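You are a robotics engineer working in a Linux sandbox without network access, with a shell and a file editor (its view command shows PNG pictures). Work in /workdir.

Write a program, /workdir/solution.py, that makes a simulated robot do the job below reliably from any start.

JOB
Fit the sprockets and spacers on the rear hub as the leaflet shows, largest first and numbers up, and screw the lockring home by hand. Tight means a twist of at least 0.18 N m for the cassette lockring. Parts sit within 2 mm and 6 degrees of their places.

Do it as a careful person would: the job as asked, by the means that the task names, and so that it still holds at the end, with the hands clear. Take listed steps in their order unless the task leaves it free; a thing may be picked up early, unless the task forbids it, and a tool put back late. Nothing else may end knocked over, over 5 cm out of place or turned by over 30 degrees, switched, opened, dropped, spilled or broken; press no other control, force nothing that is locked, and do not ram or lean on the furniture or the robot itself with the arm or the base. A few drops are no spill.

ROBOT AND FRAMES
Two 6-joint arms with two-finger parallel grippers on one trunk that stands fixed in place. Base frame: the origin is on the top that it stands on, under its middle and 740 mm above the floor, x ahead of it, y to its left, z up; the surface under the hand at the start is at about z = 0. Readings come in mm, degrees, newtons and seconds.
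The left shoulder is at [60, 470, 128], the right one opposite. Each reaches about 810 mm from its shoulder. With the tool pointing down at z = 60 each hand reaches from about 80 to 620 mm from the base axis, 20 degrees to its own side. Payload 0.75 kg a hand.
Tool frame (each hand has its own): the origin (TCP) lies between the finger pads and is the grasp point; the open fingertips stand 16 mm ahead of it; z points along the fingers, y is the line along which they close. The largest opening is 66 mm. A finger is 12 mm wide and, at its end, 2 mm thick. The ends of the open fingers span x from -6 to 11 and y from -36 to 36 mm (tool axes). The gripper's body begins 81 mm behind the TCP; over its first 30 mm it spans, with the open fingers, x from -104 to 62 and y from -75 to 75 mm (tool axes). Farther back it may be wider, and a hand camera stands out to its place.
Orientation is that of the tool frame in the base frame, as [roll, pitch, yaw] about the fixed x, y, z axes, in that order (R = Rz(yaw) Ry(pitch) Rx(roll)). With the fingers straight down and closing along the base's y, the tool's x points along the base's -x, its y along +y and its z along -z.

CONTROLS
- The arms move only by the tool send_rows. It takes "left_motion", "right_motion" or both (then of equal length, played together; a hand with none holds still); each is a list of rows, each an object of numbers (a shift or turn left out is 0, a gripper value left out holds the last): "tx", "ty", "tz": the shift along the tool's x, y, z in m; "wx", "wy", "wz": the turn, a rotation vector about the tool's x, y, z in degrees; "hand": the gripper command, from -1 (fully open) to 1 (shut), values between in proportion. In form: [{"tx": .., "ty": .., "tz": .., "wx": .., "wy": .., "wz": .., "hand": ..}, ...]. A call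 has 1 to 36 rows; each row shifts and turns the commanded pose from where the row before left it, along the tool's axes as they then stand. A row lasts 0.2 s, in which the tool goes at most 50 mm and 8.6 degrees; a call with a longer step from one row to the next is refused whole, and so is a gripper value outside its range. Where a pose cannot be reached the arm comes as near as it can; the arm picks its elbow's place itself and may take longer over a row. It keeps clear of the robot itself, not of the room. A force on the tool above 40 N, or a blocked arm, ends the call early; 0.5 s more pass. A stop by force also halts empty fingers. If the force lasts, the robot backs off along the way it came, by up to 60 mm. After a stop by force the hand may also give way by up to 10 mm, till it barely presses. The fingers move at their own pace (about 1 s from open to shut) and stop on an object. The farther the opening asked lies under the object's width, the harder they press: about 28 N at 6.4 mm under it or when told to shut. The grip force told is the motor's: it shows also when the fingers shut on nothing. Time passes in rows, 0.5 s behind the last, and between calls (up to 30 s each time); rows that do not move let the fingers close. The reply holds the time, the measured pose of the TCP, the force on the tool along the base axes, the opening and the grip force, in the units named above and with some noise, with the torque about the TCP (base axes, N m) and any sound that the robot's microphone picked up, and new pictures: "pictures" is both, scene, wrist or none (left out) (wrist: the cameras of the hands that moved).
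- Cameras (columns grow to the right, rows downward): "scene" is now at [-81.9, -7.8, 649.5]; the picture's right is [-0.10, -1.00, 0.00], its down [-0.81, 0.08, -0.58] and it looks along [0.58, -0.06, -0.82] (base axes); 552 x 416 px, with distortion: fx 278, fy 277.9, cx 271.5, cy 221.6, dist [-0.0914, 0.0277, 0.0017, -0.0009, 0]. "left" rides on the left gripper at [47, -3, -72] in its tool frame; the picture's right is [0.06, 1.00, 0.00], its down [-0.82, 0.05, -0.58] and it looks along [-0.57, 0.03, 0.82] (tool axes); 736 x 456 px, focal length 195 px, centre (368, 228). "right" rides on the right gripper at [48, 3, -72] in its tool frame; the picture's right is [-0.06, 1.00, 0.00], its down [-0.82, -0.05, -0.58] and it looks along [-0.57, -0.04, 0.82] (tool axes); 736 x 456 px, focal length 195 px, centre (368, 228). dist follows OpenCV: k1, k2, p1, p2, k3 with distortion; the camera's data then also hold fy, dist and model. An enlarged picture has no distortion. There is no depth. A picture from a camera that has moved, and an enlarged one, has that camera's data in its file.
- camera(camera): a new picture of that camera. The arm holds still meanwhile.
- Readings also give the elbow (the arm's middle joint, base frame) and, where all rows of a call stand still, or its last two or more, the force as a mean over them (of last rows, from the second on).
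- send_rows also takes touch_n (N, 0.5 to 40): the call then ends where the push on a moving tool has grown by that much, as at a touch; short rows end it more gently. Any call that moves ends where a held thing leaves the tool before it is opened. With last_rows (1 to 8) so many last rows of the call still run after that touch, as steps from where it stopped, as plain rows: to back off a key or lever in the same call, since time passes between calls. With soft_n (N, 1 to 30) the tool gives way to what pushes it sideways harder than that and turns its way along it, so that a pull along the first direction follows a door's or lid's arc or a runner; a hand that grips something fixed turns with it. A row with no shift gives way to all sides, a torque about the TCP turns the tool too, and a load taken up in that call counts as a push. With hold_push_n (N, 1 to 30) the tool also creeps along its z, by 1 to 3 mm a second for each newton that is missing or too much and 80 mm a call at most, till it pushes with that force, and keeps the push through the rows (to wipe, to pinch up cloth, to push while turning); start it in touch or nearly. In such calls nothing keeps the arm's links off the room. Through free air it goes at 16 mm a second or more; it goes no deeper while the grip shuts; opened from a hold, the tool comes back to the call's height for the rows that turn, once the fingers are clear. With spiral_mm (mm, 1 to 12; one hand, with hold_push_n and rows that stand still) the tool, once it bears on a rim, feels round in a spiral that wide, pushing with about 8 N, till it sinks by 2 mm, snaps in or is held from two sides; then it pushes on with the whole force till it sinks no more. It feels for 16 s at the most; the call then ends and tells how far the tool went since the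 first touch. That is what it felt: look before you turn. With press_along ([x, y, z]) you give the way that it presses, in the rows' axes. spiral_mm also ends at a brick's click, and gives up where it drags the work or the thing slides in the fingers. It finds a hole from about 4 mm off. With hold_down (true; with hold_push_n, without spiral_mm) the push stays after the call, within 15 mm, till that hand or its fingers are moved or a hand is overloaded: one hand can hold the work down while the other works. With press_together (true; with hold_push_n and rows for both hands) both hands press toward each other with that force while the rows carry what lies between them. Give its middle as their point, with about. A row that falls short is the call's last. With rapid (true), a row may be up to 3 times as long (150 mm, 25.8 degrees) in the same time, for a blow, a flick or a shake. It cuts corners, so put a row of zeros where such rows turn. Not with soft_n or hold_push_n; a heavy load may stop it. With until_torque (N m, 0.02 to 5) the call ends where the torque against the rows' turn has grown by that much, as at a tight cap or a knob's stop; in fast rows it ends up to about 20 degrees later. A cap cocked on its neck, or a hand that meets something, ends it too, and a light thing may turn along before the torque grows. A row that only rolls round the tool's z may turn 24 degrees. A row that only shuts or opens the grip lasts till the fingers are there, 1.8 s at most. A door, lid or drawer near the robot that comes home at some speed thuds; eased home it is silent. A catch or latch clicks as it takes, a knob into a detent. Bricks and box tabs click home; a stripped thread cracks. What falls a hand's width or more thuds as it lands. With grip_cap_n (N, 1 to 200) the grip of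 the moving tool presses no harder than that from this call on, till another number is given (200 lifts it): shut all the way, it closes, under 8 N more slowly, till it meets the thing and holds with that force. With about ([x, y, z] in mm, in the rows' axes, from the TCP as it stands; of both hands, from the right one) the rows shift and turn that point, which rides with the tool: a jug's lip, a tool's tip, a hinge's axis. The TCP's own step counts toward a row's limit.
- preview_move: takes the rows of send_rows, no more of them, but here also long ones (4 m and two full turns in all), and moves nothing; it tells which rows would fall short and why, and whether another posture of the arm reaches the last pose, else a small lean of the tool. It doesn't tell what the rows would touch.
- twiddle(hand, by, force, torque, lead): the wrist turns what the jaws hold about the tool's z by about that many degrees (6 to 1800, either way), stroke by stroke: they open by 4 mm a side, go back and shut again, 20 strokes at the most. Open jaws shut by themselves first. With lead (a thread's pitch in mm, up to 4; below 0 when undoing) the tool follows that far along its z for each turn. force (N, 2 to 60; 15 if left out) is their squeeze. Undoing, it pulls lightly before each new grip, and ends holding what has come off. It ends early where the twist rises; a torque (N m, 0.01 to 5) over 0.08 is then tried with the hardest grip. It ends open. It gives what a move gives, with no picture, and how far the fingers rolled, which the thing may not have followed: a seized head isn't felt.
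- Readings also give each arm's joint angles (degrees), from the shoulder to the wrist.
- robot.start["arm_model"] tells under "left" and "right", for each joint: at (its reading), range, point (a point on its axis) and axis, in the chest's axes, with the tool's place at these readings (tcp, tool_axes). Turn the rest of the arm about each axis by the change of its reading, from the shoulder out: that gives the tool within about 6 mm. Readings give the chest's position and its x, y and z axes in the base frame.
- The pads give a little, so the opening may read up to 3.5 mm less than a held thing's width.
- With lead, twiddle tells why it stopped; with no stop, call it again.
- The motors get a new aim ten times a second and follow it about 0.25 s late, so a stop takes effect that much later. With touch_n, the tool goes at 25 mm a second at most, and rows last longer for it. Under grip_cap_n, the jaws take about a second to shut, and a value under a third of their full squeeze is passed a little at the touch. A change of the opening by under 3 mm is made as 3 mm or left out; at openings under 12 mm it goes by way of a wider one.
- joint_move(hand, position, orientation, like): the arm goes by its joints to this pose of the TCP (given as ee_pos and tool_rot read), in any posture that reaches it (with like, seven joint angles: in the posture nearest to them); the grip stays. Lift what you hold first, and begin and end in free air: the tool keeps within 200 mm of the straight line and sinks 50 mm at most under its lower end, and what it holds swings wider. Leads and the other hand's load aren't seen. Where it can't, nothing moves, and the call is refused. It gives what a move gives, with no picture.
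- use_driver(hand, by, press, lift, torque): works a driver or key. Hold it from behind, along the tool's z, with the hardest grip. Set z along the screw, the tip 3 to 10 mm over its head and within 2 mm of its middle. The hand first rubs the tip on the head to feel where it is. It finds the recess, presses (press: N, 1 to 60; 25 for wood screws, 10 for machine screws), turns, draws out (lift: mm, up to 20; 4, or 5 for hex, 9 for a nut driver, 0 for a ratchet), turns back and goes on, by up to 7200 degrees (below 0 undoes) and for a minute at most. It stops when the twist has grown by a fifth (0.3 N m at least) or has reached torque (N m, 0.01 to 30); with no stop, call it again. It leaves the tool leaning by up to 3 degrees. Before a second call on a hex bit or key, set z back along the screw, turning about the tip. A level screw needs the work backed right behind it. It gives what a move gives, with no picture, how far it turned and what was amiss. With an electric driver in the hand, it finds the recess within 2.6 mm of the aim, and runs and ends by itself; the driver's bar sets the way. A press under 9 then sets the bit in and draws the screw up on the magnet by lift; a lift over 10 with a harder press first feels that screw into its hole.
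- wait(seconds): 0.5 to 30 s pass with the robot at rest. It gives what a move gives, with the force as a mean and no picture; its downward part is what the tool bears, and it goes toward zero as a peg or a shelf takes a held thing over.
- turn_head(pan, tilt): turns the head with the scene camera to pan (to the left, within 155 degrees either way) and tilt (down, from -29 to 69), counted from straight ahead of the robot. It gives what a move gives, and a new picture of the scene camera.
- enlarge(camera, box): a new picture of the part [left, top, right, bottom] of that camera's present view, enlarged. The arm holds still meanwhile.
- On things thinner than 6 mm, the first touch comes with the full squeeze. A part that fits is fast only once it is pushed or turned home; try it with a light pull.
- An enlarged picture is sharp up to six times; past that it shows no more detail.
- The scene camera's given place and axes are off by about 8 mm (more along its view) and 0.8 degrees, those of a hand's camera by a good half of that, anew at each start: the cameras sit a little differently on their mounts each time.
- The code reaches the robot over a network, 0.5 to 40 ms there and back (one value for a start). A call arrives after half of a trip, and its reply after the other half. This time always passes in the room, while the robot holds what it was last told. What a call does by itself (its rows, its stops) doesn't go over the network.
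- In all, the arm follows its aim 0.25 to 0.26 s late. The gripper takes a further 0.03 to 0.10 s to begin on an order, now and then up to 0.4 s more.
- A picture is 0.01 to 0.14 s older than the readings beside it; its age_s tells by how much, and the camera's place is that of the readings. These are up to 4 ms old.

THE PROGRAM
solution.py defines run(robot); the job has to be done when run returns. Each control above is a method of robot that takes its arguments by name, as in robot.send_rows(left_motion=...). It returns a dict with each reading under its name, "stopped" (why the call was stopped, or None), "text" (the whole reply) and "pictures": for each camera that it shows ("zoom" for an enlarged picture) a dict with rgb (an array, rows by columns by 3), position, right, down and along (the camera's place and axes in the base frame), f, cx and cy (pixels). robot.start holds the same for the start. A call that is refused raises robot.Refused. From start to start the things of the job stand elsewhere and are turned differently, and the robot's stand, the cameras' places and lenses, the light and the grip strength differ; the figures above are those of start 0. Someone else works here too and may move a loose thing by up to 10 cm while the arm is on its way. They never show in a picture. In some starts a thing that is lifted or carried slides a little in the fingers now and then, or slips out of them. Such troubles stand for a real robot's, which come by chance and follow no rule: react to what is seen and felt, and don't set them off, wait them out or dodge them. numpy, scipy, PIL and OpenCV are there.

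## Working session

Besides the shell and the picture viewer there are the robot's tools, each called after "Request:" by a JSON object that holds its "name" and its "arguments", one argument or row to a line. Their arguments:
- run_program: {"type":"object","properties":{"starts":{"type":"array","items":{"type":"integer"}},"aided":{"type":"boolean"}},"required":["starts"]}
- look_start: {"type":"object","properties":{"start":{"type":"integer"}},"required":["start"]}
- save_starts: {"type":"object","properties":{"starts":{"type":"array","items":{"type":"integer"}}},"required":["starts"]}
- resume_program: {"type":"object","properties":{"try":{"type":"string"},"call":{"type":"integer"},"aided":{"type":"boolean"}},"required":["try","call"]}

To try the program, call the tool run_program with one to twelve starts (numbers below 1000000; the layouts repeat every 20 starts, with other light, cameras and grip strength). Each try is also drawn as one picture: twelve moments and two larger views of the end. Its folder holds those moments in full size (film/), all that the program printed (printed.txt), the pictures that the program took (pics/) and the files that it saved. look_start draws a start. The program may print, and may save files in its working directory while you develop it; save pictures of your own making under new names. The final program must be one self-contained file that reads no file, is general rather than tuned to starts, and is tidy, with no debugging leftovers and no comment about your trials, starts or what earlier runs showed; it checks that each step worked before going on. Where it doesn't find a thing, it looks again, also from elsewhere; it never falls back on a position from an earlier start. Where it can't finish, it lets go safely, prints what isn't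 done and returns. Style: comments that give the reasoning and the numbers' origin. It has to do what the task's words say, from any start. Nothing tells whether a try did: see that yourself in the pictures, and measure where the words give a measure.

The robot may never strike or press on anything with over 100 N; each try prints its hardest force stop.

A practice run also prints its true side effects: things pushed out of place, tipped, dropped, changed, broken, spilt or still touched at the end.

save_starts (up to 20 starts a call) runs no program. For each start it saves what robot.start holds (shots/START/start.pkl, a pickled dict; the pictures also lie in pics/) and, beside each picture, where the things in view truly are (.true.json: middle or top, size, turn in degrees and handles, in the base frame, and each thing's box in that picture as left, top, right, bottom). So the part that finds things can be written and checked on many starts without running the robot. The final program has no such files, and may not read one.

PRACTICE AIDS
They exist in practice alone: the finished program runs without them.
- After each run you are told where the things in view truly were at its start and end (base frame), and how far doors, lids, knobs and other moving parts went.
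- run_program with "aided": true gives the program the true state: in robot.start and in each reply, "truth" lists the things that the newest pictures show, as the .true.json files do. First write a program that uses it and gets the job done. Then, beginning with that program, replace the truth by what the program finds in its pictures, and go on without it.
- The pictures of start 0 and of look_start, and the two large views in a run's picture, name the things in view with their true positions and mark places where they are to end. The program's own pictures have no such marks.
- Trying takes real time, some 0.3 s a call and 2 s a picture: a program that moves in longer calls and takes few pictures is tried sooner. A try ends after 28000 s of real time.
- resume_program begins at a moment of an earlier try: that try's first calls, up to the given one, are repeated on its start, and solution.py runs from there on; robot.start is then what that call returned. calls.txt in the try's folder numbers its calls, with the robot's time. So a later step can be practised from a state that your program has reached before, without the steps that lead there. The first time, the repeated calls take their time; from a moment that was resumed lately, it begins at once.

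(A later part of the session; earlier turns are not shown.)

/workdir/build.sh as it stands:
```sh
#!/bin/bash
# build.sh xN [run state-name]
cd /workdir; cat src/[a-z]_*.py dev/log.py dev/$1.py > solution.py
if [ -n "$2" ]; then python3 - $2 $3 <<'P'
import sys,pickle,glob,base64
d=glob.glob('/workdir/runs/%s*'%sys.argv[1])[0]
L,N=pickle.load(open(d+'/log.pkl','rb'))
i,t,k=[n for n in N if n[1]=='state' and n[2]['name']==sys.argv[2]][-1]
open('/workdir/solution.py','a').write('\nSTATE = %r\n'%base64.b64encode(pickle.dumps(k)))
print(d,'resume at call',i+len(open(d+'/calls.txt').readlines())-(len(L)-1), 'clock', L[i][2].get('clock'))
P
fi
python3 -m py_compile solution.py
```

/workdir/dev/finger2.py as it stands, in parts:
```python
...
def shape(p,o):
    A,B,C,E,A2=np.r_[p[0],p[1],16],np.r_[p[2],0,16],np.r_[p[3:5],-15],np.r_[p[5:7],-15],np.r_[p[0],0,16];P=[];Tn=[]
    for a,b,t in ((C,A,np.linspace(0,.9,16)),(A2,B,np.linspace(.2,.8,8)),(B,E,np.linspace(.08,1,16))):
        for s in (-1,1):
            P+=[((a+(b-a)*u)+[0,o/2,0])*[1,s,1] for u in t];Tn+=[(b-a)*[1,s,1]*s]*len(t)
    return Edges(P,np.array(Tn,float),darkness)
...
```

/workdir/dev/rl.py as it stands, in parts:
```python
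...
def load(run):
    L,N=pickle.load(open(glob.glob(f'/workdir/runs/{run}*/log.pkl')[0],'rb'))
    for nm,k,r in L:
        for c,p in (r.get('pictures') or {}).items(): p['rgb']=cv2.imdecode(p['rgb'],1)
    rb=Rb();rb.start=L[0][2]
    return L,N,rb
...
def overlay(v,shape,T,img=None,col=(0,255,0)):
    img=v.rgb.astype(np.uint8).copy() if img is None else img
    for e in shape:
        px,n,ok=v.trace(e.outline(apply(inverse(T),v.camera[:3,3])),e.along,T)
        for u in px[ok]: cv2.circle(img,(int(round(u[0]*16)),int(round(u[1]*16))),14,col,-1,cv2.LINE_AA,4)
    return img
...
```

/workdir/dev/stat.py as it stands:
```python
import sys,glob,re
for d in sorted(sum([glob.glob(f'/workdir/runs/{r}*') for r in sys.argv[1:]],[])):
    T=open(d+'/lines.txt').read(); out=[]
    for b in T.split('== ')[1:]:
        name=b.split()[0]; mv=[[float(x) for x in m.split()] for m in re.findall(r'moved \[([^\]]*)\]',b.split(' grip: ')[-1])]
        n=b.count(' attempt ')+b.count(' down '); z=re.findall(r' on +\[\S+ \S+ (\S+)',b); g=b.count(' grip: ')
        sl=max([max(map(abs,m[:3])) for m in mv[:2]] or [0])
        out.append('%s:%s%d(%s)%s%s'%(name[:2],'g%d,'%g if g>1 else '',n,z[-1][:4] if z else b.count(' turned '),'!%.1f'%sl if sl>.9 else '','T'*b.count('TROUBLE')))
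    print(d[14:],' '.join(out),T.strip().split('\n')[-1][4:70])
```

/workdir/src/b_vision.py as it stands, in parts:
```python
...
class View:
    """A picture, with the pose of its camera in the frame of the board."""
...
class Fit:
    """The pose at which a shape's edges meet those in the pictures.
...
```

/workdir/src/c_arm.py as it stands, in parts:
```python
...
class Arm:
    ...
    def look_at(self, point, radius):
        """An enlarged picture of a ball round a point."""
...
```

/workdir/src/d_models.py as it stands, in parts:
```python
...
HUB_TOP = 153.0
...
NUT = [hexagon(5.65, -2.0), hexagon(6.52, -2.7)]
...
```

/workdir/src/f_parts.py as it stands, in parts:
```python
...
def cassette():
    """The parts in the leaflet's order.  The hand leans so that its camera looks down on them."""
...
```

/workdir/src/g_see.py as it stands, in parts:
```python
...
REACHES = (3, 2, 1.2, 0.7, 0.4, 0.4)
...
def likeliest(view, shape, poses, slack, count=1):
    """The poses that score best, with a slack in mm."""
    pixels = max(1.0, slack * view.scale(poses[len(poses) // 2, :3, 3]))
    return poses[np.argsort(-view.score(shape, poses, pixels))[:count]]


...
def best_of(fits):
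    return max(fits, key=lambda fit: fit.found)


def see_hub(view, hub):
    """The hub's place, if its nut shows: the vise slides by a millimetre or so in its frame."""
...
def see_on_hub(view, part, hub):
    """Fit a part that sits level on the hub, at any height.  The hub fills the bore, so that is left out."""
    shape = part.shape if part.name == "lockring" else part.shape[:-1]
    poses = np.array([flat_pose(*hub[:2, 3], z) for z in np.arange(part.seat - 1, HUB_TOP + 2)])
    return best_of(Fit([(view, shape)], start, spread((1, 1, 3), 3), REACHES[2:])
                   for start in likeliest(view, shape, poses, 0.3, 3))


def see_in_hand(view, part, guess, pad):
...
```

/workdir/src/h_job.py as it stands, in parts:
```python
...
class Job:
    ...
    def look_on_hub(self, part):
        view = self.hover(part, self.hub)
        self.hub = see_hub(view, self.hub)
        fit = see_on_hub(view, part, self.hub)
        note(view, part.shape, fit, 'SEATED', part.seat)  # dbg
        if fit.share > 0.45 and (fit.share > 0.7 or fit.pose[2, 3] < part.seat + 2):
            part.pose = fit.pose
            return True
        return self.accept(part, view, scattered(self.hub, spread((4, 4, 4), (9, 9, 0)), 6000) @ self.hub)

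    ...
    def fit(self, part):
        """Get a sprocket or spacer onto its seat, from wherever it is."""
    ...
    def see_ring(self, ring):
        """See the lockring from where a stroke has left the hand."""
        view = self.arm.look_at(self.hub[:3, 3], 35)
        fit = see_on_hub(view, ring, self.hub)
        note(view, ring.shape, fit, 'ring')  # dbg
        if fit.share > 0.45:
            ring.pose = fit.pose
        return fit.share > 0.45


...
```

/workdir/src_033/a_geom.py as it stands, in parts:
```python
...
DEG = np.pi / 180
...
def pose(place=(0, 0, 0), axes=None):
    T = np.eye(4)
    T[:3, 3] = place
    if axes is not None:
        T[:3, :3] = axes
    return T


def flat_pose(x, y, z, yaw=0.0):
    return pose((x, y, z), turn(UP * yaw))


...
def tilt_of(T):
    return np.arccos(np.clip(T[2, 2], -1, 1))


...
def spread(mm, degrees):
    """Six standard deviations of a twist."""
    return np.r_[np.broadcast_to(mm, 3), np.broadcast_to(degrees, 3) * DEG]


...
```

View /tmp/a.png

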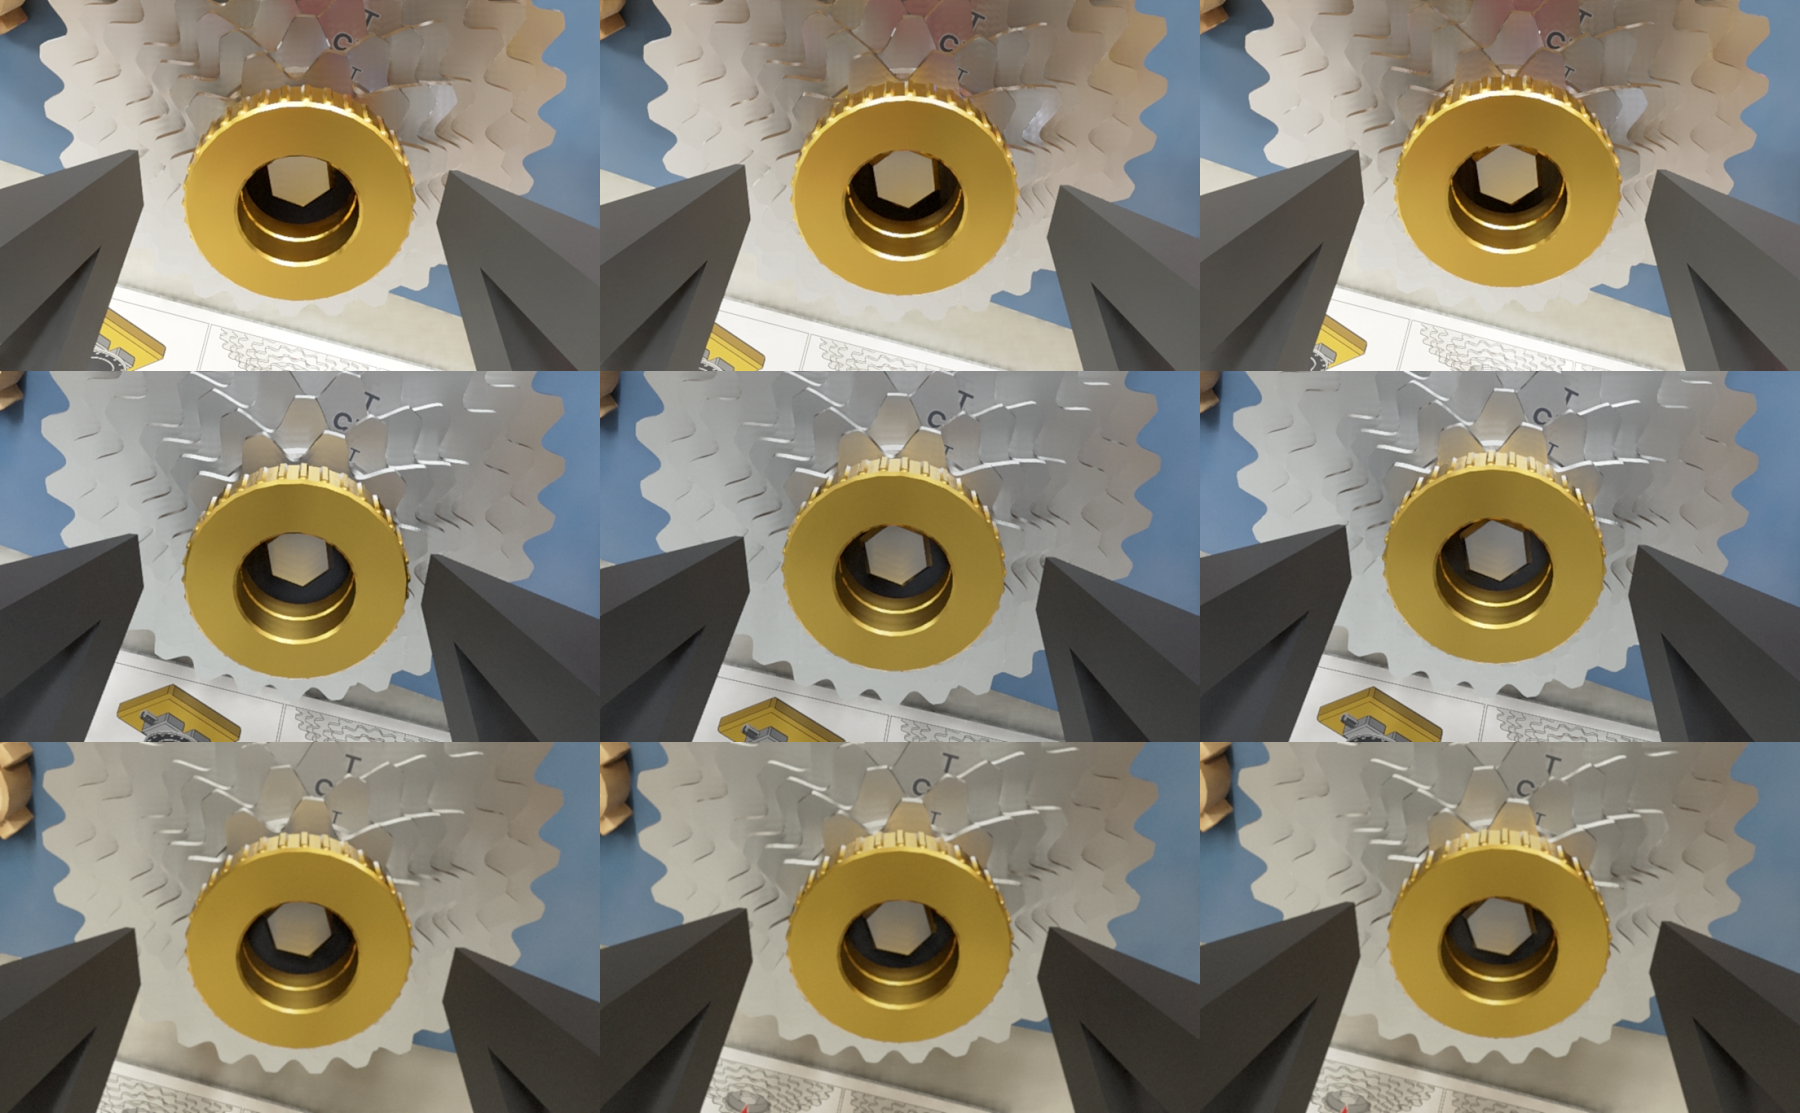

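```bash
cd /workdir && cat > /tmp/s.py <<'E'
exec(open('/workdir/dev/rl.py').read())
def note(*a): pass
ring=cassette()[-1]
ims=[]
for run in ('033_start21','033_start20','033_start27'):
    L,N,rb=load(run)
    R=[(j,k) for j,t,k in N if t=='fit' and k['tag']=='ring']
    H=[(j,k) for j,t,k in N if t=='fit' and k['tag']=='hub'][-1][1]['poses'][0]
    hub=flat_pose(*H[:2,3],HUB_TOP)
    print(run,hub[:3,3])
    for n,(j,k) in enumerate(R):
        v=View(L[j][2]['pictures']['zoom'],k['cam'])
        shifts = np.arange(-2.4, 2.5, 0.3)
        start, = likeliest(v, NUT, np.array([flat_pose(x, y, 0) @ hub for x in shifts for y in shifts]), 0.0)
        hf = Fit([(v, NUT)], start, spread((0.5, 0.5, 0.1), (0.01, 0.01, 1)), (0.4, 0.3))
        h=flat_pose(*hf.pose[:2,3],HUB_TOP)
        f=see_on_hub(v,ring,h)
        poses=np.array([flat_pose(x,y,z-HUB_TOP)@hub for x in np.arange(-2,2.1,.5) for y in np.arange(-2,2.1,.5) for z in np.arange(146,155)])
        g=best_of(Fit([(v, ring.shape)], s, spread((2,2,3),2), REACHES[2:]) for s in likeliest(v,ring.shape,poses,0.3,4))
        print(j,'hub',h[:2,3],'%.2f'%hf.share,'|',f.pose[:3,3],'%.2f t%.1f'%(f.share,tilt_of(f.pose)/DEG),'|',g.pose[:3,3],'%.2f t%.1f'%(g.share,tilt_of(g.pose)/DEG))
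        if n in (0,5,len(R)-1):
            im=overlay(v,ring.shape,f.pose); im=overlay(v,NUT,hf.pose,im,(255,0,255)); ims.append(im[60:400,150:590][:, :][:272+68])
cv2.imwrite('/tmp/a.png',np.vstack([np.hstack(ims[i:i+3]) for i in (0,3,6)])[...,::-1])
E
python3 /tmp/s.py
```

```text
Traceback (most recent call last):
  File "/tmp/s.py", line 9, in <module>
    hub=flat_pose(*H[:2,3],HUB_TOP)
                   ~^^^^^^
TypeError: tuple indices must be integers or slices, not tuple
```

View /tmp/a.png

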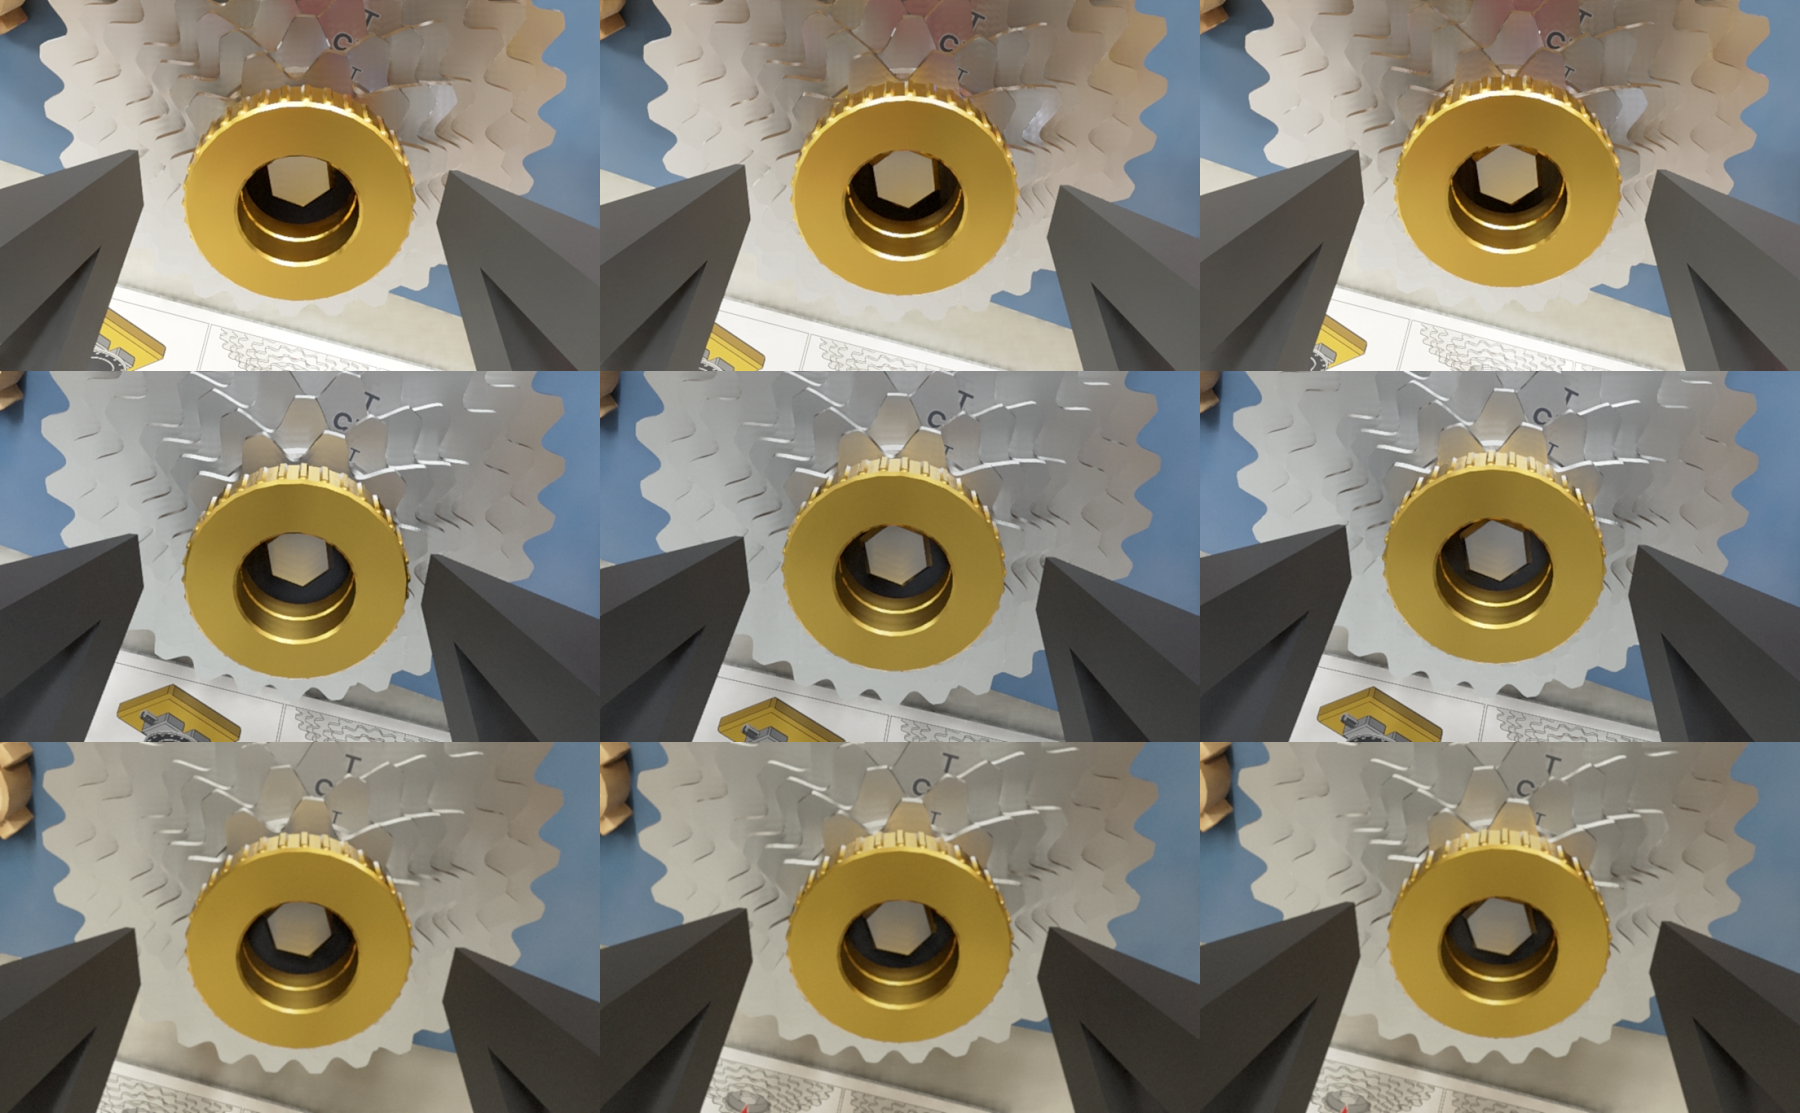

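```bash
cd /workdir && sed -i "s/\['poses'\]\[0\]$/['poses'][0]; H=[x for x in H if getattr(x,'shape',0)==(4,4)][0]/" /tmp/s.py && python3 /tmp/s.py
```

```text
033_start21 [ 31.47  -0.56 153.  ]
285 hub [30.6  -1.16] 0.34 | [ 30.77  -0.97 151.42] 0.84 t0.2 | [ 30.82  -0.95 151.36] 0.82 t0.3
294 hub [30.66 -1.24] 0.47 | [ 30.91  -0.99 150.79] 0.84 t0.1 | [ 30.91  -1.   150.8 ] 0.86 t0.1
304 hub [30.84 -0.04] 0.49 | [ 30.55  -0.15 150.37] 0.87 t0.2 | [ 30.5   -0.16 150.43] 0.87 t0.1
314 hub [30.68  0.44] 0.56 | [ 30.39   0.34 149.88] 0.80 t0.2 | [ 30.35   0.32 149.93] 0.81 t0.1
324 hub [30.69  0.01] 0.51 | [ 30.45  -0.06 149.3 ] 0.80 t0.3 | [ 30.43  -0.04 149.31] 0.80 t0.4
334 hub [30.32  0.43] 0.51 | [ 30.02   0.31 149.03] 0.81 t0.4 | [ 30.03   0.33 149.02] 0.81 t0.4
344 hub [29.84  0.53] 0.52 | [ 29.6    0.51 148.46] 0.81 t0.2 | [ 29.6    0.52 148.46] 0.81 t0.2
354 hub [30.15  0.53] 0.51 | [ 29.88   0.4  148.05] 0.82 t0.4 | [ 29.79   0.36 148.16] 0.85 t0.2
367 hub [29.98  0.56] 0.49 | [ 29.65   0.45 148.07] 0.78 t0.2 | [ 29.65   0.45 148.07] 0.78 t0.2
033_start20 [ 30.08  -0.16 153.  ]
323 hub [31.14 -0.41] 0.43 | [ 30.91  -0.52 151.37] 0.84 t0.5 | [ 30.87  -0.54 151.43] 0.85 t0.4
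333 hub [31.36 -0.81] 0.54 | [ 31.07  -0.92 151.01] 0.80 t0.4 | [ 31.06  -0.93 151.04] 0.80 t0.4
343 hub [31.74 -0.58] 0.51 | [ 30.97  -0.87 151.54] 0.83 t0.6 | [ 30.89  -0.87 151.62] 0.87 t0.4
352 hub [31.94 -2.22] 0.58 | [ 31.58  -2.38 150.77] 0.81 t0.6 | [ 31.46  -2.39 150.9 ] 0.79 t0.4
362 hub [29.79 -0.19] 0.28 | [ 29.82  -0.23 149.92] 0.79 t0.6 | [ 29.87  -0.21 149.85] 0.78 t0.6
372 hub [30.55 -0.55] 0.56 | [ 30.24  -0.67 149.63] 0.71 t0.3 | [ 30.18  -0.7  149.72] 0.74 t0.4
381 hub [30.48 -0.73] 0.60 | [ 30.14  -0.87 149.64] 0.77 t0.5 | [ 30.1   -0.87 149.68] 0.78 t0.4
391 hub [30.43 -0.5 ] 0.60 | [ 30.14  -0.59 149.08] 0.79 t0.4 | [ 30.1   -0.6  149.12] 0.80 t0.3
401 hub [29.67 -0.42] 0.55 | [ 29.65  -0.49 148.22] 0.80 t0.7 | [ 29.57  -0.49 148.31] 0.78 t0.6
411 hub [30.25 -1.27] 0.63 | [ 29.93  -1.39 148.25] 0.88 t0.4 | [ 29.9   -1.4  148.29] 0.90 t0.3
426 hub [30.36 -1.25] 0.63 | [ 30.14  -1.36 147.94] 0.78 t0.4 | [ 30.11  -1.34 147.96] 0.83 t0.3
033_start27 [ 30.25   0.93 153.  ]
292 hub [31.19  1.2 ] 0.48 | [ 30.9    1.16 151.43] 0.77 t0.3 | [ 30.72   1.24 151.71] 0.70 t1.1
300 hub [31.17  0.88] 0.41 | [ 30.73   0.84 151.11] 0.82 t0.3 | [ 30.69   0.81 151.15] 0.81 t0.1
310 hub [31.18  1.56] 0.54 | [ 30.46   1.44 151.3 ] 0.82 t0.4 | [ 30.39   1.4  151.39] 0.82 t0.3
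320 hub [30.84  1.29] 0.25 | [ 30.74   1.11 150.01] 0.81 t0.2 | [ 30.72   1.11 150.03] 0.80 t0.1
329 hub [30.71  0.56] 0.39 | [ 30.72   0.81 149.73] 0.76 t0.4 | [ 30.73   0.81 149.72] 0.76 t0.4
339 hub [31.2   1.11] 0.50 | [ 30.91   1.06 149.03] 0.79 t0.4 | [ 30.84   1.04 149.13] 0.81 t0.2
348 hub [30.84  1.1 ] 0.58 | [ 30.6    1.09 148.41] 0.74 t0.2 | [ 30.6    1.11 148.4 ] 0.73 t0.3
358 hub [30.73  0.8 ] 0.55 | [ 30.44   0.81 148.11] 0.77 t0.4 | [ 30.37   0.79 148.19] 0.75 t0.2
375 hub [31.15  1.03] 0.56 | [ 30.89   1.   148.  ] 0.71 t0.4 | [ 30.6    1.01 148.38] 0.71 t0.9
```

```bash
cd /workdir && python3 - <<'E'
import re
p='src/g_see.py'; s=open(p).read()
s=s.replace('''    shape = part.shape if part.name == "lockring" else part.shape[:-1]
    poses = np.array([flat_pose(*hub[:2, 3], z) for z in np.arange(part.seat - 1, HUB_TOP + 2)])
''','''    shape = part.shape if part.name == "lockring" else part.shape[:-1]
    # A toothed outline is easily mistaken for those under it, so it is only tried on the hub's axis.
    shifts = (0.0,) if part.teeth else np.arange(-2, 2.1, 0.5)
    poses = np.array([flat_pose(x, y, z - HUB_TOP) @ hub
                      for x in shifts for y in shifts for z in np.arange(part.seat - 1, HUB_TOP + 2)])
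''')
open(p,'w').write(s)
p='src/h_job.py'; s=open(p).read()
s=s.replace('''        view = self.arm.look_at(self.hub[:3, 3], 35)
''','''        view = self.arm.look_at(self.hub[:3, 3], 35)
        self.hub = see_hub(view, self.hub)
''')
s=s.replace("if fit.share > 0.45 and (fit.share > 0.7 or","if fit.share > 0.4 and (fit.share > 0.7 or")
open(p,'w').write(s)
E
./build.sh none
```

```text
(no output)
```

Request:
{"name": "run_program", "arguments": {
  "starts": [26,23,35,30],
  "aided": true
}}

```text
start 26: the program ran to its end; ended at 428 s after 269 calls; force stops 0; side effects: none; picture: runs/035_start26/film.png
truly, at the start (base frame, mm): sprocket cluster middle [385.0, 245.0, 54.0], turned -90.0 degrees; spacer ring middle [260.0, 295.0, 50.0], turned -90.0 degrees; seventeen-tooth sprocket middle [400.0, -145.0, 49.0], turned -90.0 degrees; spacer ring middle [260.0, 227.0, 50.0], turned -90.0 degrees; fifteen-tooth sprocket middle [275.0, -45.0, 49.0], turned -90.0 degrees; spacer ring middle [260.0, 159.0, 50.0], turned -90.0 degrees; thirteen-tooth sprocket middle [395.0, -40.0, 49.0], turned -90.0 degrees; collared sprocket middle [275.0, -140.0, 51.0], turned -90.0 degrees; cassette lockring middle [258.0, 70.0, 37.0], turned -90.0 degrees; rear hub middle [370.0, 70.0, 92.0], turned -90.0 degrees; cassette work board middle [340.0, 70.0, 26.0], turned -90.0 degrees; cassette leaflet middle [639.0, 178.0, 133.0], turned -91.0 degrees
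truly, at the end (base frame, mm): sprocket cluster middle [370.0, 71.0, 128.0], turned -90.0 degrees; spacer ring middle [370.0, 71.0, 145.0], turned -100.0 degrees; seventeen-tooth sprocket middle [370.0, 71.0, 138.0], turned -90.0 degrees; spacer ring middle [370.0, 71.0, 140.0], turned -101.0 degrees; fifteen-tooth sprocket middle [370.0, 71.0, 143.0], turned -90.0 degrees; spacer ring middle [370.0, 71.0, 135.0], turned -101.0 degrees; thirteen-tooth sprocket middle [369.0, 71.0, 153.0], turned -89.0 degrees; collared sprocket middle [275.0, -140.0, 51.0], turned -90.0 degrees; cassette lockring middle [258.0, 70.0, 37.0], turned -90.0 degrees; rear hub middle [370.0, 71.0, 92.0], turned -90.0 degrees; cassette work board middle [340.0, 70.0, 26.0], turned -90.0 degrees; cassette leaflet middle [639.0, 178.0, 133.0], turned -91.0 degrees
269 FAILED the right arm cannot reach that far

start 23: the program ran to its end; ended at 716 s after 460 calls; force stops 0; side effects: cs is still touched; picture: runs/035_start23/film.png
truly, at the start (base frame, mm): sprocket cluster middle [285.0, 195.0, 54.0], turned -90.0 degrees; spacer ring middle [160.0, 245.0, 50.0], turned -90.0 degrees; seventeen-tooth sprocket middle [300.0, -195.0, 49.0], turned -90.0 degrees; spacer ring middle [160.0, 177.0, 50.0], turned -90.0 degrees; fifteen-tooth sprocket middle [175.0, -95.0, 49.0], turned -90.0 degrees; spacer ring middle [160.0, 109.0, 50.0], turned -90.0 degrees; thirteen-tooth sprocket middle [295.0, -90.0, 49.0], turned -90.0 degrees; collared sprocket middle [175.0, -190.0, 51.0], turned -90.0 degrees; cassette lockring middle [158.0, 20.0, 37.0], turned -90.0 degrees; rear hub middle [270.0, 20.0, 92.0], turned -90.0 degrees; cassette leaflet middle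 [532.0, 59.0, 133.0], turned -91.0 degrees; cassette work board middle [240.0, 20.0, 26.0], turned -90.0 degrees
truly, at the end (base frame, mm): sprocket cluster middle [270.0, 21.0, 128.0], turned -90.0 degrees; spacer ring middle [160.0, 245.0, 50.0], turned -90.0 degrees; seventeen-tooth sprocket middle [266.0, -284.0, 234.0], turned -100.0 degrees; spacer ring middle [160.0, 177.0, 50.0], turned -90.0 degrees; fifteen-tooth sprocket middle [175.0, -95.0, 49.0], turned -90.0 degrees; spacer ring middle [270.0, 20.0, 135.0], turned -109.0 degrees; thirteen-tooth sprocket middle [295.0, -90.0, 49.0], turned -90.0 degrees; collared sprocket middle [175.0, -190.0, 51.0], turned -90.0 degrees; cassette lockring middle [158.0, 20.0, 37.0], turned -90.0 degrees; rear hub middle [270.0, 20.0, 92.0], turned -90.0 degrees; cassette work board middle [240.0, 20.0, 26.0], turned -90.0 degrees; cassette leaflet middle [532.0, 59.0, 133.0], turned -91.0 degrees; spares tin middle [560.0, -465.0, 28.0], turned -96.0 degrees; abrasives box middle [560.0, 505.0, 35.0], turned -86.0 degrees
460 FAILED the 17-tooth sprocket is not found

start 35: the program ran to its end; ended at 851 s after 311 calls; force stops 0; side effects: none; picture: runs/035_start35/film.png
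truly, at the start (base frame, mm): sprocket cluster middle [385.0, 195.0, 54.0], turned -90.0 degrees; spacer ring middle [260.0, 245.0, 50.0], turned -90.0 degrees; seventeen-tooth sprocket middle [400.0, -195.0, 49.0], turned -90.0 degrees; spacer ring middle [260.0, 177.0, 50.0], turned -90.0 degrees; fifteen-tooth sprocket middle [275.0, -95.0, 49.0], turned -90.0 degrees; spacer ring middle [260.0, 109.0, 50.0], turned -90.0 degrees; thirteen-tooth sprocket middle [395.0, -90.0, 49.0], turned -90.0 degrees; collared sprocket middle [275.0, -190.0, 51.0], turned -90.0 degrees; cassette lockring middle [258.0, 20.0, 37.0], turned -90.0 degrees; rear hub middle [370.0, 20.0, 92.0], turned -90.0 degrees; cassette work board middle [340.0, 20.0, 26.0], turned -90.0 degrees; cassette leaflet middle [658.0, -58.0, 133.0], turned -92.0 degrees
truly, at the end (base frame, mm): sprocket cluster middle [127.0, 248.0, 6.0], turned 64.0 degrees; spacer ring middle [260.0, 245.0, 50.0], turned -90.0 degrees; seventeen-tooth sprocket middle [400.0, -195.0, 49.0], turned -90.0 degrees; spacer ring middle [260.0, 177.0, 50.0], turned -90.0 degrees; fifteen-tooth sprocket middle [275.0, -95.0, 49.0], turned -90.0 degrees; spacer ring middle [258.0, 111.0, 50.0], turned -91.0 degrees; thirteen-tooth sprocket middle [395.0, -90.0, 49.0], turned -90.0 degrees; collared sprocket middle [275.0, -190.0, 51.0], turned -90.0 degrees; cassette lockring middle [258.0, 20.0, 37.0], turned -90.0 degrees; rear hub middle [370.0, 20.0, 92.0], turned -90.0 degrees; cassette work board middle [340.0, 20.0, 26.0], turned -90.0 degrees
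311 FAILED the sprocket cluster is not found

start 30: the program ran to its end; ended at 753 s after 424 calls; force stops 0; side effects: none; picture: runs/035_start30/film.png
truly, at the start (base frame, mm): sprocket cluster middle [285.0, 195.0, 54.0], turned -90.0 degrees; spacer ring middle [160.0, 245.0, 50.0], turned -90.0 degrees; seventeen-tooth sprocket middle [300.0, -195.0, 49.0], turned -90.0 degrees; spacer ring middle [160.0, 177.0, 50.0], turned -90.0 degrees; fifteen-tooth sprocket middle [175.0, -95.0, 49.0], turned -90.0 degrees; spacer ring middle [160.0, 109.0, 50.0], turned -90.0 degrees; thirteen-tooth sprocket middle [295.0, -90.0, 49.0], turned -90.0 degrees; collared sprocket middle [175.0, -190.0, 51.0], turned -90.0 degrees; cassette lockring middle [158.0, 20.0, 37.0], turned -90.0 degrees; rear hub middle [270.0, 20.0, 92.0], turned -90.0 degrees; cassette work board middle [240.0, 20.0, 26.0], turned -90.0 degrees; cassette leaflet middle [530.0, -65.0, 133.0], turned -80.0 degrees
truly, at the end (base frame, mm): sprocket cluster middle [270.0, 21.0, 128.0], turned -91.0 degrees; spacer ring middle [270.0, 20.0, 145.0], turned -114.0 degrees; seventeen-tooth sprocket middle [270.0, 21.0, 138.0], turned -91.0 degrees; spacer ring middle [270.0, 20.0, 140.0], turned -116.0 degrees; fifteen-tooth sprocket middle [269.0, 21.0, 143.0], turned -91.0 degrees; spacer ring middle [270.0, 21.0, 135.0], turned -114.0 degrees; thirteen-tooth sprocket middle [270.0, 21.0, 148.0], turned -92.0 degrees; collared sprocket middle [270.0, 21.0, 151.0], turned -92.0 degrees; cassette lockring middle [270.0, 21.0, 155.0], turned -102.0 degrees; rear hub middle [270.0, 21.0, 92.0], turned -91.0 degrees; cassette work board middle [240.0, 20.0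, 26.0], turned -90.0 degrees; cassette leaflet middle [530.0, -65.0, 133.0], turned -80.0 degrees; spares tin middle [560.0, -465.0, 28.0], turned -96.0 degrees; abrasives box middle [560.0, 505.0, 35.0], turned -86.0 degrees
424 DONE
```

```bash
cd /workdir; python3 dev/stat.py 035; tail -42 runs/035_start26/lines.txt | cut -c1-170; echo; head -70 runs/035_start35/lines.txt | grep -v station| cut -c1-170
```

```text
035_start23 sp:g4,6(-2.3)TTT fi:g2,1(-8.9)T 17:g2,0(0)TT FAILED the 17-tooth sprocket is not found
035_start26 sp:g2,1(-4.6)!2.7T fi:1(-6.1) 17:1(-4.3) se:1(-7.7) 15:1(-5.8)!2.6 th:g2,1(-4.0)T 13:1(0)T FAILED the right arm cannot reach that far
035_start30 sp:3(-5.8) fi:1(-8.6) 17:1(-4.9) se:1(-4.7) 15:1(-6.8) th:1(-5.2) 13:1(-4.0)!2.4 co:1(-2.7) lo:1(10) DONE
035_start35 sp:0(0)!3.2T FAILED the sprocket cluster is not found
193  SEATED   [30.84 -0.02 142.35 | 0.4 0.1 -0.0] sh 0.55 142
193 ==  third spacer TRUE (-80 225 50 y0 t0) (30 0 140 y-11 t0) (30 0 135 y-11 t0)
197  located  [-79.73 225.57 48.07 | -0.0 0.1 -0.0] sh 0.92
207  held     [-79.46 225.39 48.41 | -0.4 1.5 -0.0] sh 0.82 moved [ 0.27 -0.18  0.41 -0.38  1.5  -0.02] 40.3
207    grip: depth 2.7 tilt 1.4 40.3
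207 TROUBLE the third spacer sits badly in the fingers
208  held     [-79.48 225.41 48.45 | -1.3 1.1 0.0] sh 0.81 moved [-0.02  0.03  0.04 -0.92 -0.38 -0.01] 40.3
212 --  third spacer TRUE (-80 225 50 y0 t0) (30 0 140 y-11 t0) (30 0 135 y-11 t0)
215  located  [-79.34 225.24 48.23 | -0.1 0.1 -0.0] sh 0.88
224  held     [-79.78 225.83 48.35 | -1.1 0.7 -0.0] sh 0.76 moved [-0.44  0.59  0.35 -1.07  0.66 -0.04] 40.3
224    grip: depth 1.3 tilt 1.6 40.3
227  held     [-81.27 225.94 183.73 | -3.3 -4.4 0.0] sh 0.56 moved [-0.14  0.19  0.68 -2.26 -5.03 -0.01] 40.3
229   attempt 
231  held     [29.03 0.68 161.72 | 1.0 -4.2 -10.3] sh 0.92 moved [-0.1   0.01 -0.48  2.72  2.86 -0.  ] 40.3
231  hub      [29.67 0.30 152.99 | -0.0 0.0 -0.0] sh 0.52
232   press  [-1.93 -0.21 -2.00 | 0.1 -7.5 -0.0] [ 3.12 -2.45  6.8 ] 0.0
233   press  [0.04 -0.09 -4.28 | -0.3 -7.0 -0.2] [-6.01  5.19 -1.5 ] 0.2
234   press  [-0.26 -0.06 -4.28 | -0.2 -0.5 -0.0] [-3.55  4.1  -2.  ] 0.2
235   press  [-0.24 0.16 -4.00 | -0.1 -0.4 -0.1] [ 3.49 -2.96  1.7 ] 0.1
236  held     [29.62 0.38 148.95 | 0.4 -4.5 -10.2] sh 0.52 moved [ 0.15 -0.13 -0.05  1.38 -4.    0.  ] 40.3
236   on [-0.08 0.05 -4.05 | 1.8 -4.2 -0.1]
239 --  third spacer TRUE (30 1 145 y-10 t0) (30 1 140 y-11 t0) (30 0 135 y-11 t0)
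241  hub      [29.67 0.17 153.00 | -0.0 0.0 0.1] sh 0.63
241  SEATED   [29.69 0.44 142.99 | -0.2 -0.8 0.0] sh 0.97 144
241 ==  13-tooth sprocket TRUE (55 -110 49 y0 t0)
245  located  [54.97 -109.84 48.76 | -0.1 0.1 0.0] sh 0.98
253  held     [56.08 -109.37 49.64 | 0.2 -0.2 -0.3] sh 0.86 moved [ 1.1   0.47  1.64  0.22 -0.15 -0.31] 53.8
253    grip: depth 2.2 tilt 0.4 53.8
256  held     [57.40 -110.28 183.35 | -0.2 -0.5 -0.6] sh 0.64 moved [ 0.06  0.    0.1  -0.2  -0.51 -0.03] 53.8
258   attempt 
260  held     [27.96 1.13 163.63 | 2.8 -5.9 0.1] sh 0.72 moved [0.17 0.04 0.14 0.15 0.81 0.01] 53.8
260  hub      [31.33 0.28 152.99 | 0.0 0.0 0.1] sh 0.79
261   press  [-2.59 1.36 1.51 | 0.4 -7.4 0.1] [6.31 7.   7.2 ] 0.0
262   press  [-1.42 0.59 0.23 | -0.1 -7.1 0.1] [-9.47 -6.54  4.9 ] -1.4
263   press  [-0.67 0.63 -0.01 | 0.3 -0.0 0.2] [-13.88 -11.09   0.6 ] -1.4
264   press  [-0.62 0.56 -0.12 | 0.2 -0.4 0.1] [-0.73  1.61  9.5 ] -0.7
265  held     [30.24 0.55 153.44 | 1.7 -4.1 0.1] sh 0.69 moved [-0.3   0.    0.56  1.31 -3.84  0.01] 53.8
266   press  [-0.54 0.76 0.14 | 0.0 -0.3 0.1] [-6.92 -5.12  7.2 ] -0.3
267  held     [30.49 0.71 153.41 | 1.5 -4.6 0.1] sh 0.68 moved [-0.04 -0.06  0.27  1.35 -4.35  0.05] 53.8
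267   cocked [-0.61 0.72 0.41 | -0.4 -4.8 0.1]
269 TROUBLE the right arm cannot reach that far
269 FAILED the right arm cannot reach that far

 16 right calibrated [0.96 0.89 0.96 0.97 0.92 1.14 0.85]
 32 left calibrated [0.87 0.7  1.24 0.81 0.57 0.9  1.19]
 34 ==  sprocket cluster TRUE (45 175 54 y0 t0)
 37  located  [45.04 174.97 48.01 | 0.0 0.0 -0.0] sh 0.87
 42  held     [45.63 174.51 48.26 | -0.8 -0.0 0.8] sh 0.83 moved [ 0.59 -0.47  0.26 -0.76 -0.04  0.82] 27.6
 42    grip: depth 0.5 tilt 0.7 27.6
 45  held     [43.55 175.80 169.05 | 0.8 -0.7 1.2] sh 0.81 moved [ 0.02  0.31 -3.21  1.02 -1.19  0.4 ] 27.6
 46 TROUBLE the left arm was stopped: stopped in row 8 (left hand): the held thing left the tool; the commanded pose is now the measured one
 46   free: the fingers are not holding the sprocket cluster
 49 --  sprocket cluster TRUE (-213 228 6 y154 t0)
 51  hub      [29.66 -0.05 153.00 | 0.0 -0.0 -0.0] sh 0.88
 51  SEATED   [29.70 -0.03 142.14 | -1.0 -0.3 0.1] sh 0.13 122
 51  anyhow   [35.09 -3.93 150.91 | -19.3 -17.9 -121.0] sh 0.19 TRUE (-213 228 6 y154 t0)
 56  anyhow   [26.92 -10.25 29.75 | -11.7 2.7 -13.9] sh 0.22 TRUE (-213 228 6 y154 t0)
 57  anyhow   [26.87 -9.41 26.56 | -3.7 2.9 -27.8] sh 0.19 TRUE (-213 228 6 y154 t0)
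 58  anyhow   [32.96 -4.94 27.87 | 4.8 -2.7 170.7] sh 0.19 TRUE (-213 228 6 y154 t0)
 59  anyhow   [24.95 -10.28 35.32 | 0.4 6.9 86.3] sh 0.17 TRUE (-213 228 6 y154 t0)
 62  anyhow   [17.40 -14.25 26.97 | -3.7 0.9 -165.8] sh 0.19 TRUE (-213 228 6 y154 t0)
 63  anyhow   [15.44 -22.38 31.55 | -2.8 -8.2 -132.7] sh 0.20 TRUE (-213 228 6 y154 t0)
 64  anyhow   [22.52 -13.77 34.69 | 3.6 -3.9 -125.2] sh 0.20 TRUE (-213 228 6 y154 t0)
 65  anyhow   [4.50 -35.52 26.68 | -3.5 -7.4 -8.5] sh 0.14 TRUE (-213 228 6 y154 t0)
 72  anyhow   [62.43 -98.72 61.38 | 27.2 -28.4 -99.0] sh 0.10 TRUE (-213 228 6 y154 t0)
 73  anyhow   [47.85 -96.66 63.51 | 30.8 25.0 25.1] sh 0.12 TRUE (-213 228 6 y154 t0)
 74  anyhow   [12.11 23.66 27.73 | 1.4 1.3 4.9] sh 0.16 TRUE (-213 228 6 y154 t0)
 75  anyhow   [46.12 -92.92 72.87 | 3.4 45.2 63.9] sh 0.11 TRUE (-213 228 6 y154 t0)
 82  anyhow   [-98.91 137.84 83.74 | -1.6 44.4 -75.8] sh 0.17 TRUE (-213 228 6 y154 t0)
 83  anyhow   [-84.18 144.58 64.19 | 3.3 2.7 25.4] sh 0.13 TRUE (-213 228 6 y154 t0)
 84  anyhow   [-93.34 113.59 76.97 | 1.7 48.2 64.9] sh 0.13 TRUE (-213 228 6 y154 t0)
 85  anyhow   [-53.23 10.92 74.55 | 0.7 43.2 -127.7] sh 0.21 TRUE (-213 228 6 y154 t0)
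 89  anyhow   [-53.25 99.10 75.79 | -13.4 -17.5 -31.6] sh 0.13 TRUE (-213 228 6 y154 t0)
 90  anyhow   [29.88 84.65 87.40 | 40.7 -7.3 -119.1] sh 0.13 TRUE (-213 228 6 y154 t0)
 91  anyhow   [33.65 78.73 85.28 | 42.2 1.5 -72.1] sh 0.13 TRUE (-213 228 6 y154 t0)
 92  anyhow   [43.23 175.32 21.03 | -4.1 2.2 35.9] sh 0.07 TRUE (-213 228 6 y154 t0)
 98  anyhow   [-83.56 -17.64 63.41 | -34.6 -2.9 171.3] sh 0.11 TRUE (-213 228 6 y154 t0)
 99  anyhow   [-74.33 -104.08 71.36 | -4.7 41.8 -74.2] sh 0.09 TRUE (-213 228 6 y154 t0)
100  anyhow   [-53.09 -116.69 58.54 | 20.5 -31.2 -75.7] sh 0.09 TRUE (-213 228 6 y154 t0)
101  anyhow   [24.80 -98.65 79.26 | -28.0 30.2 62.6] sh 0.13 TRUE (-213 228 6 y154 t0)
107  anyhow   [58.55 -216.02 23.24 | 9.4 2.4 19.6] sh 0.14 TRUE (-213 228 6 y154 t0)
108  anyhow   [57.80 -215.94 22.76 | 10.2 5.3 17.6] sh 0.12 TRUE (-213 228 6 y154 t0)
109  anyhow   [55.45 -216.32 29.27 | 0.4 14.6 -41.6] sh 0.14 TRUE (-213 228 6 y154 t0)
110  anyhow   [-58.88 -123.56 60.55 | -39.5 2.0 165.2] sh 0.16 TRUE (-213 228 6 y154 t0)
117  anyhow   [-86.06 216.67 86.35 | 38.2 13.4 -109.0] sh 0.12 TRUE (-213 228 6 y154 t0)
```

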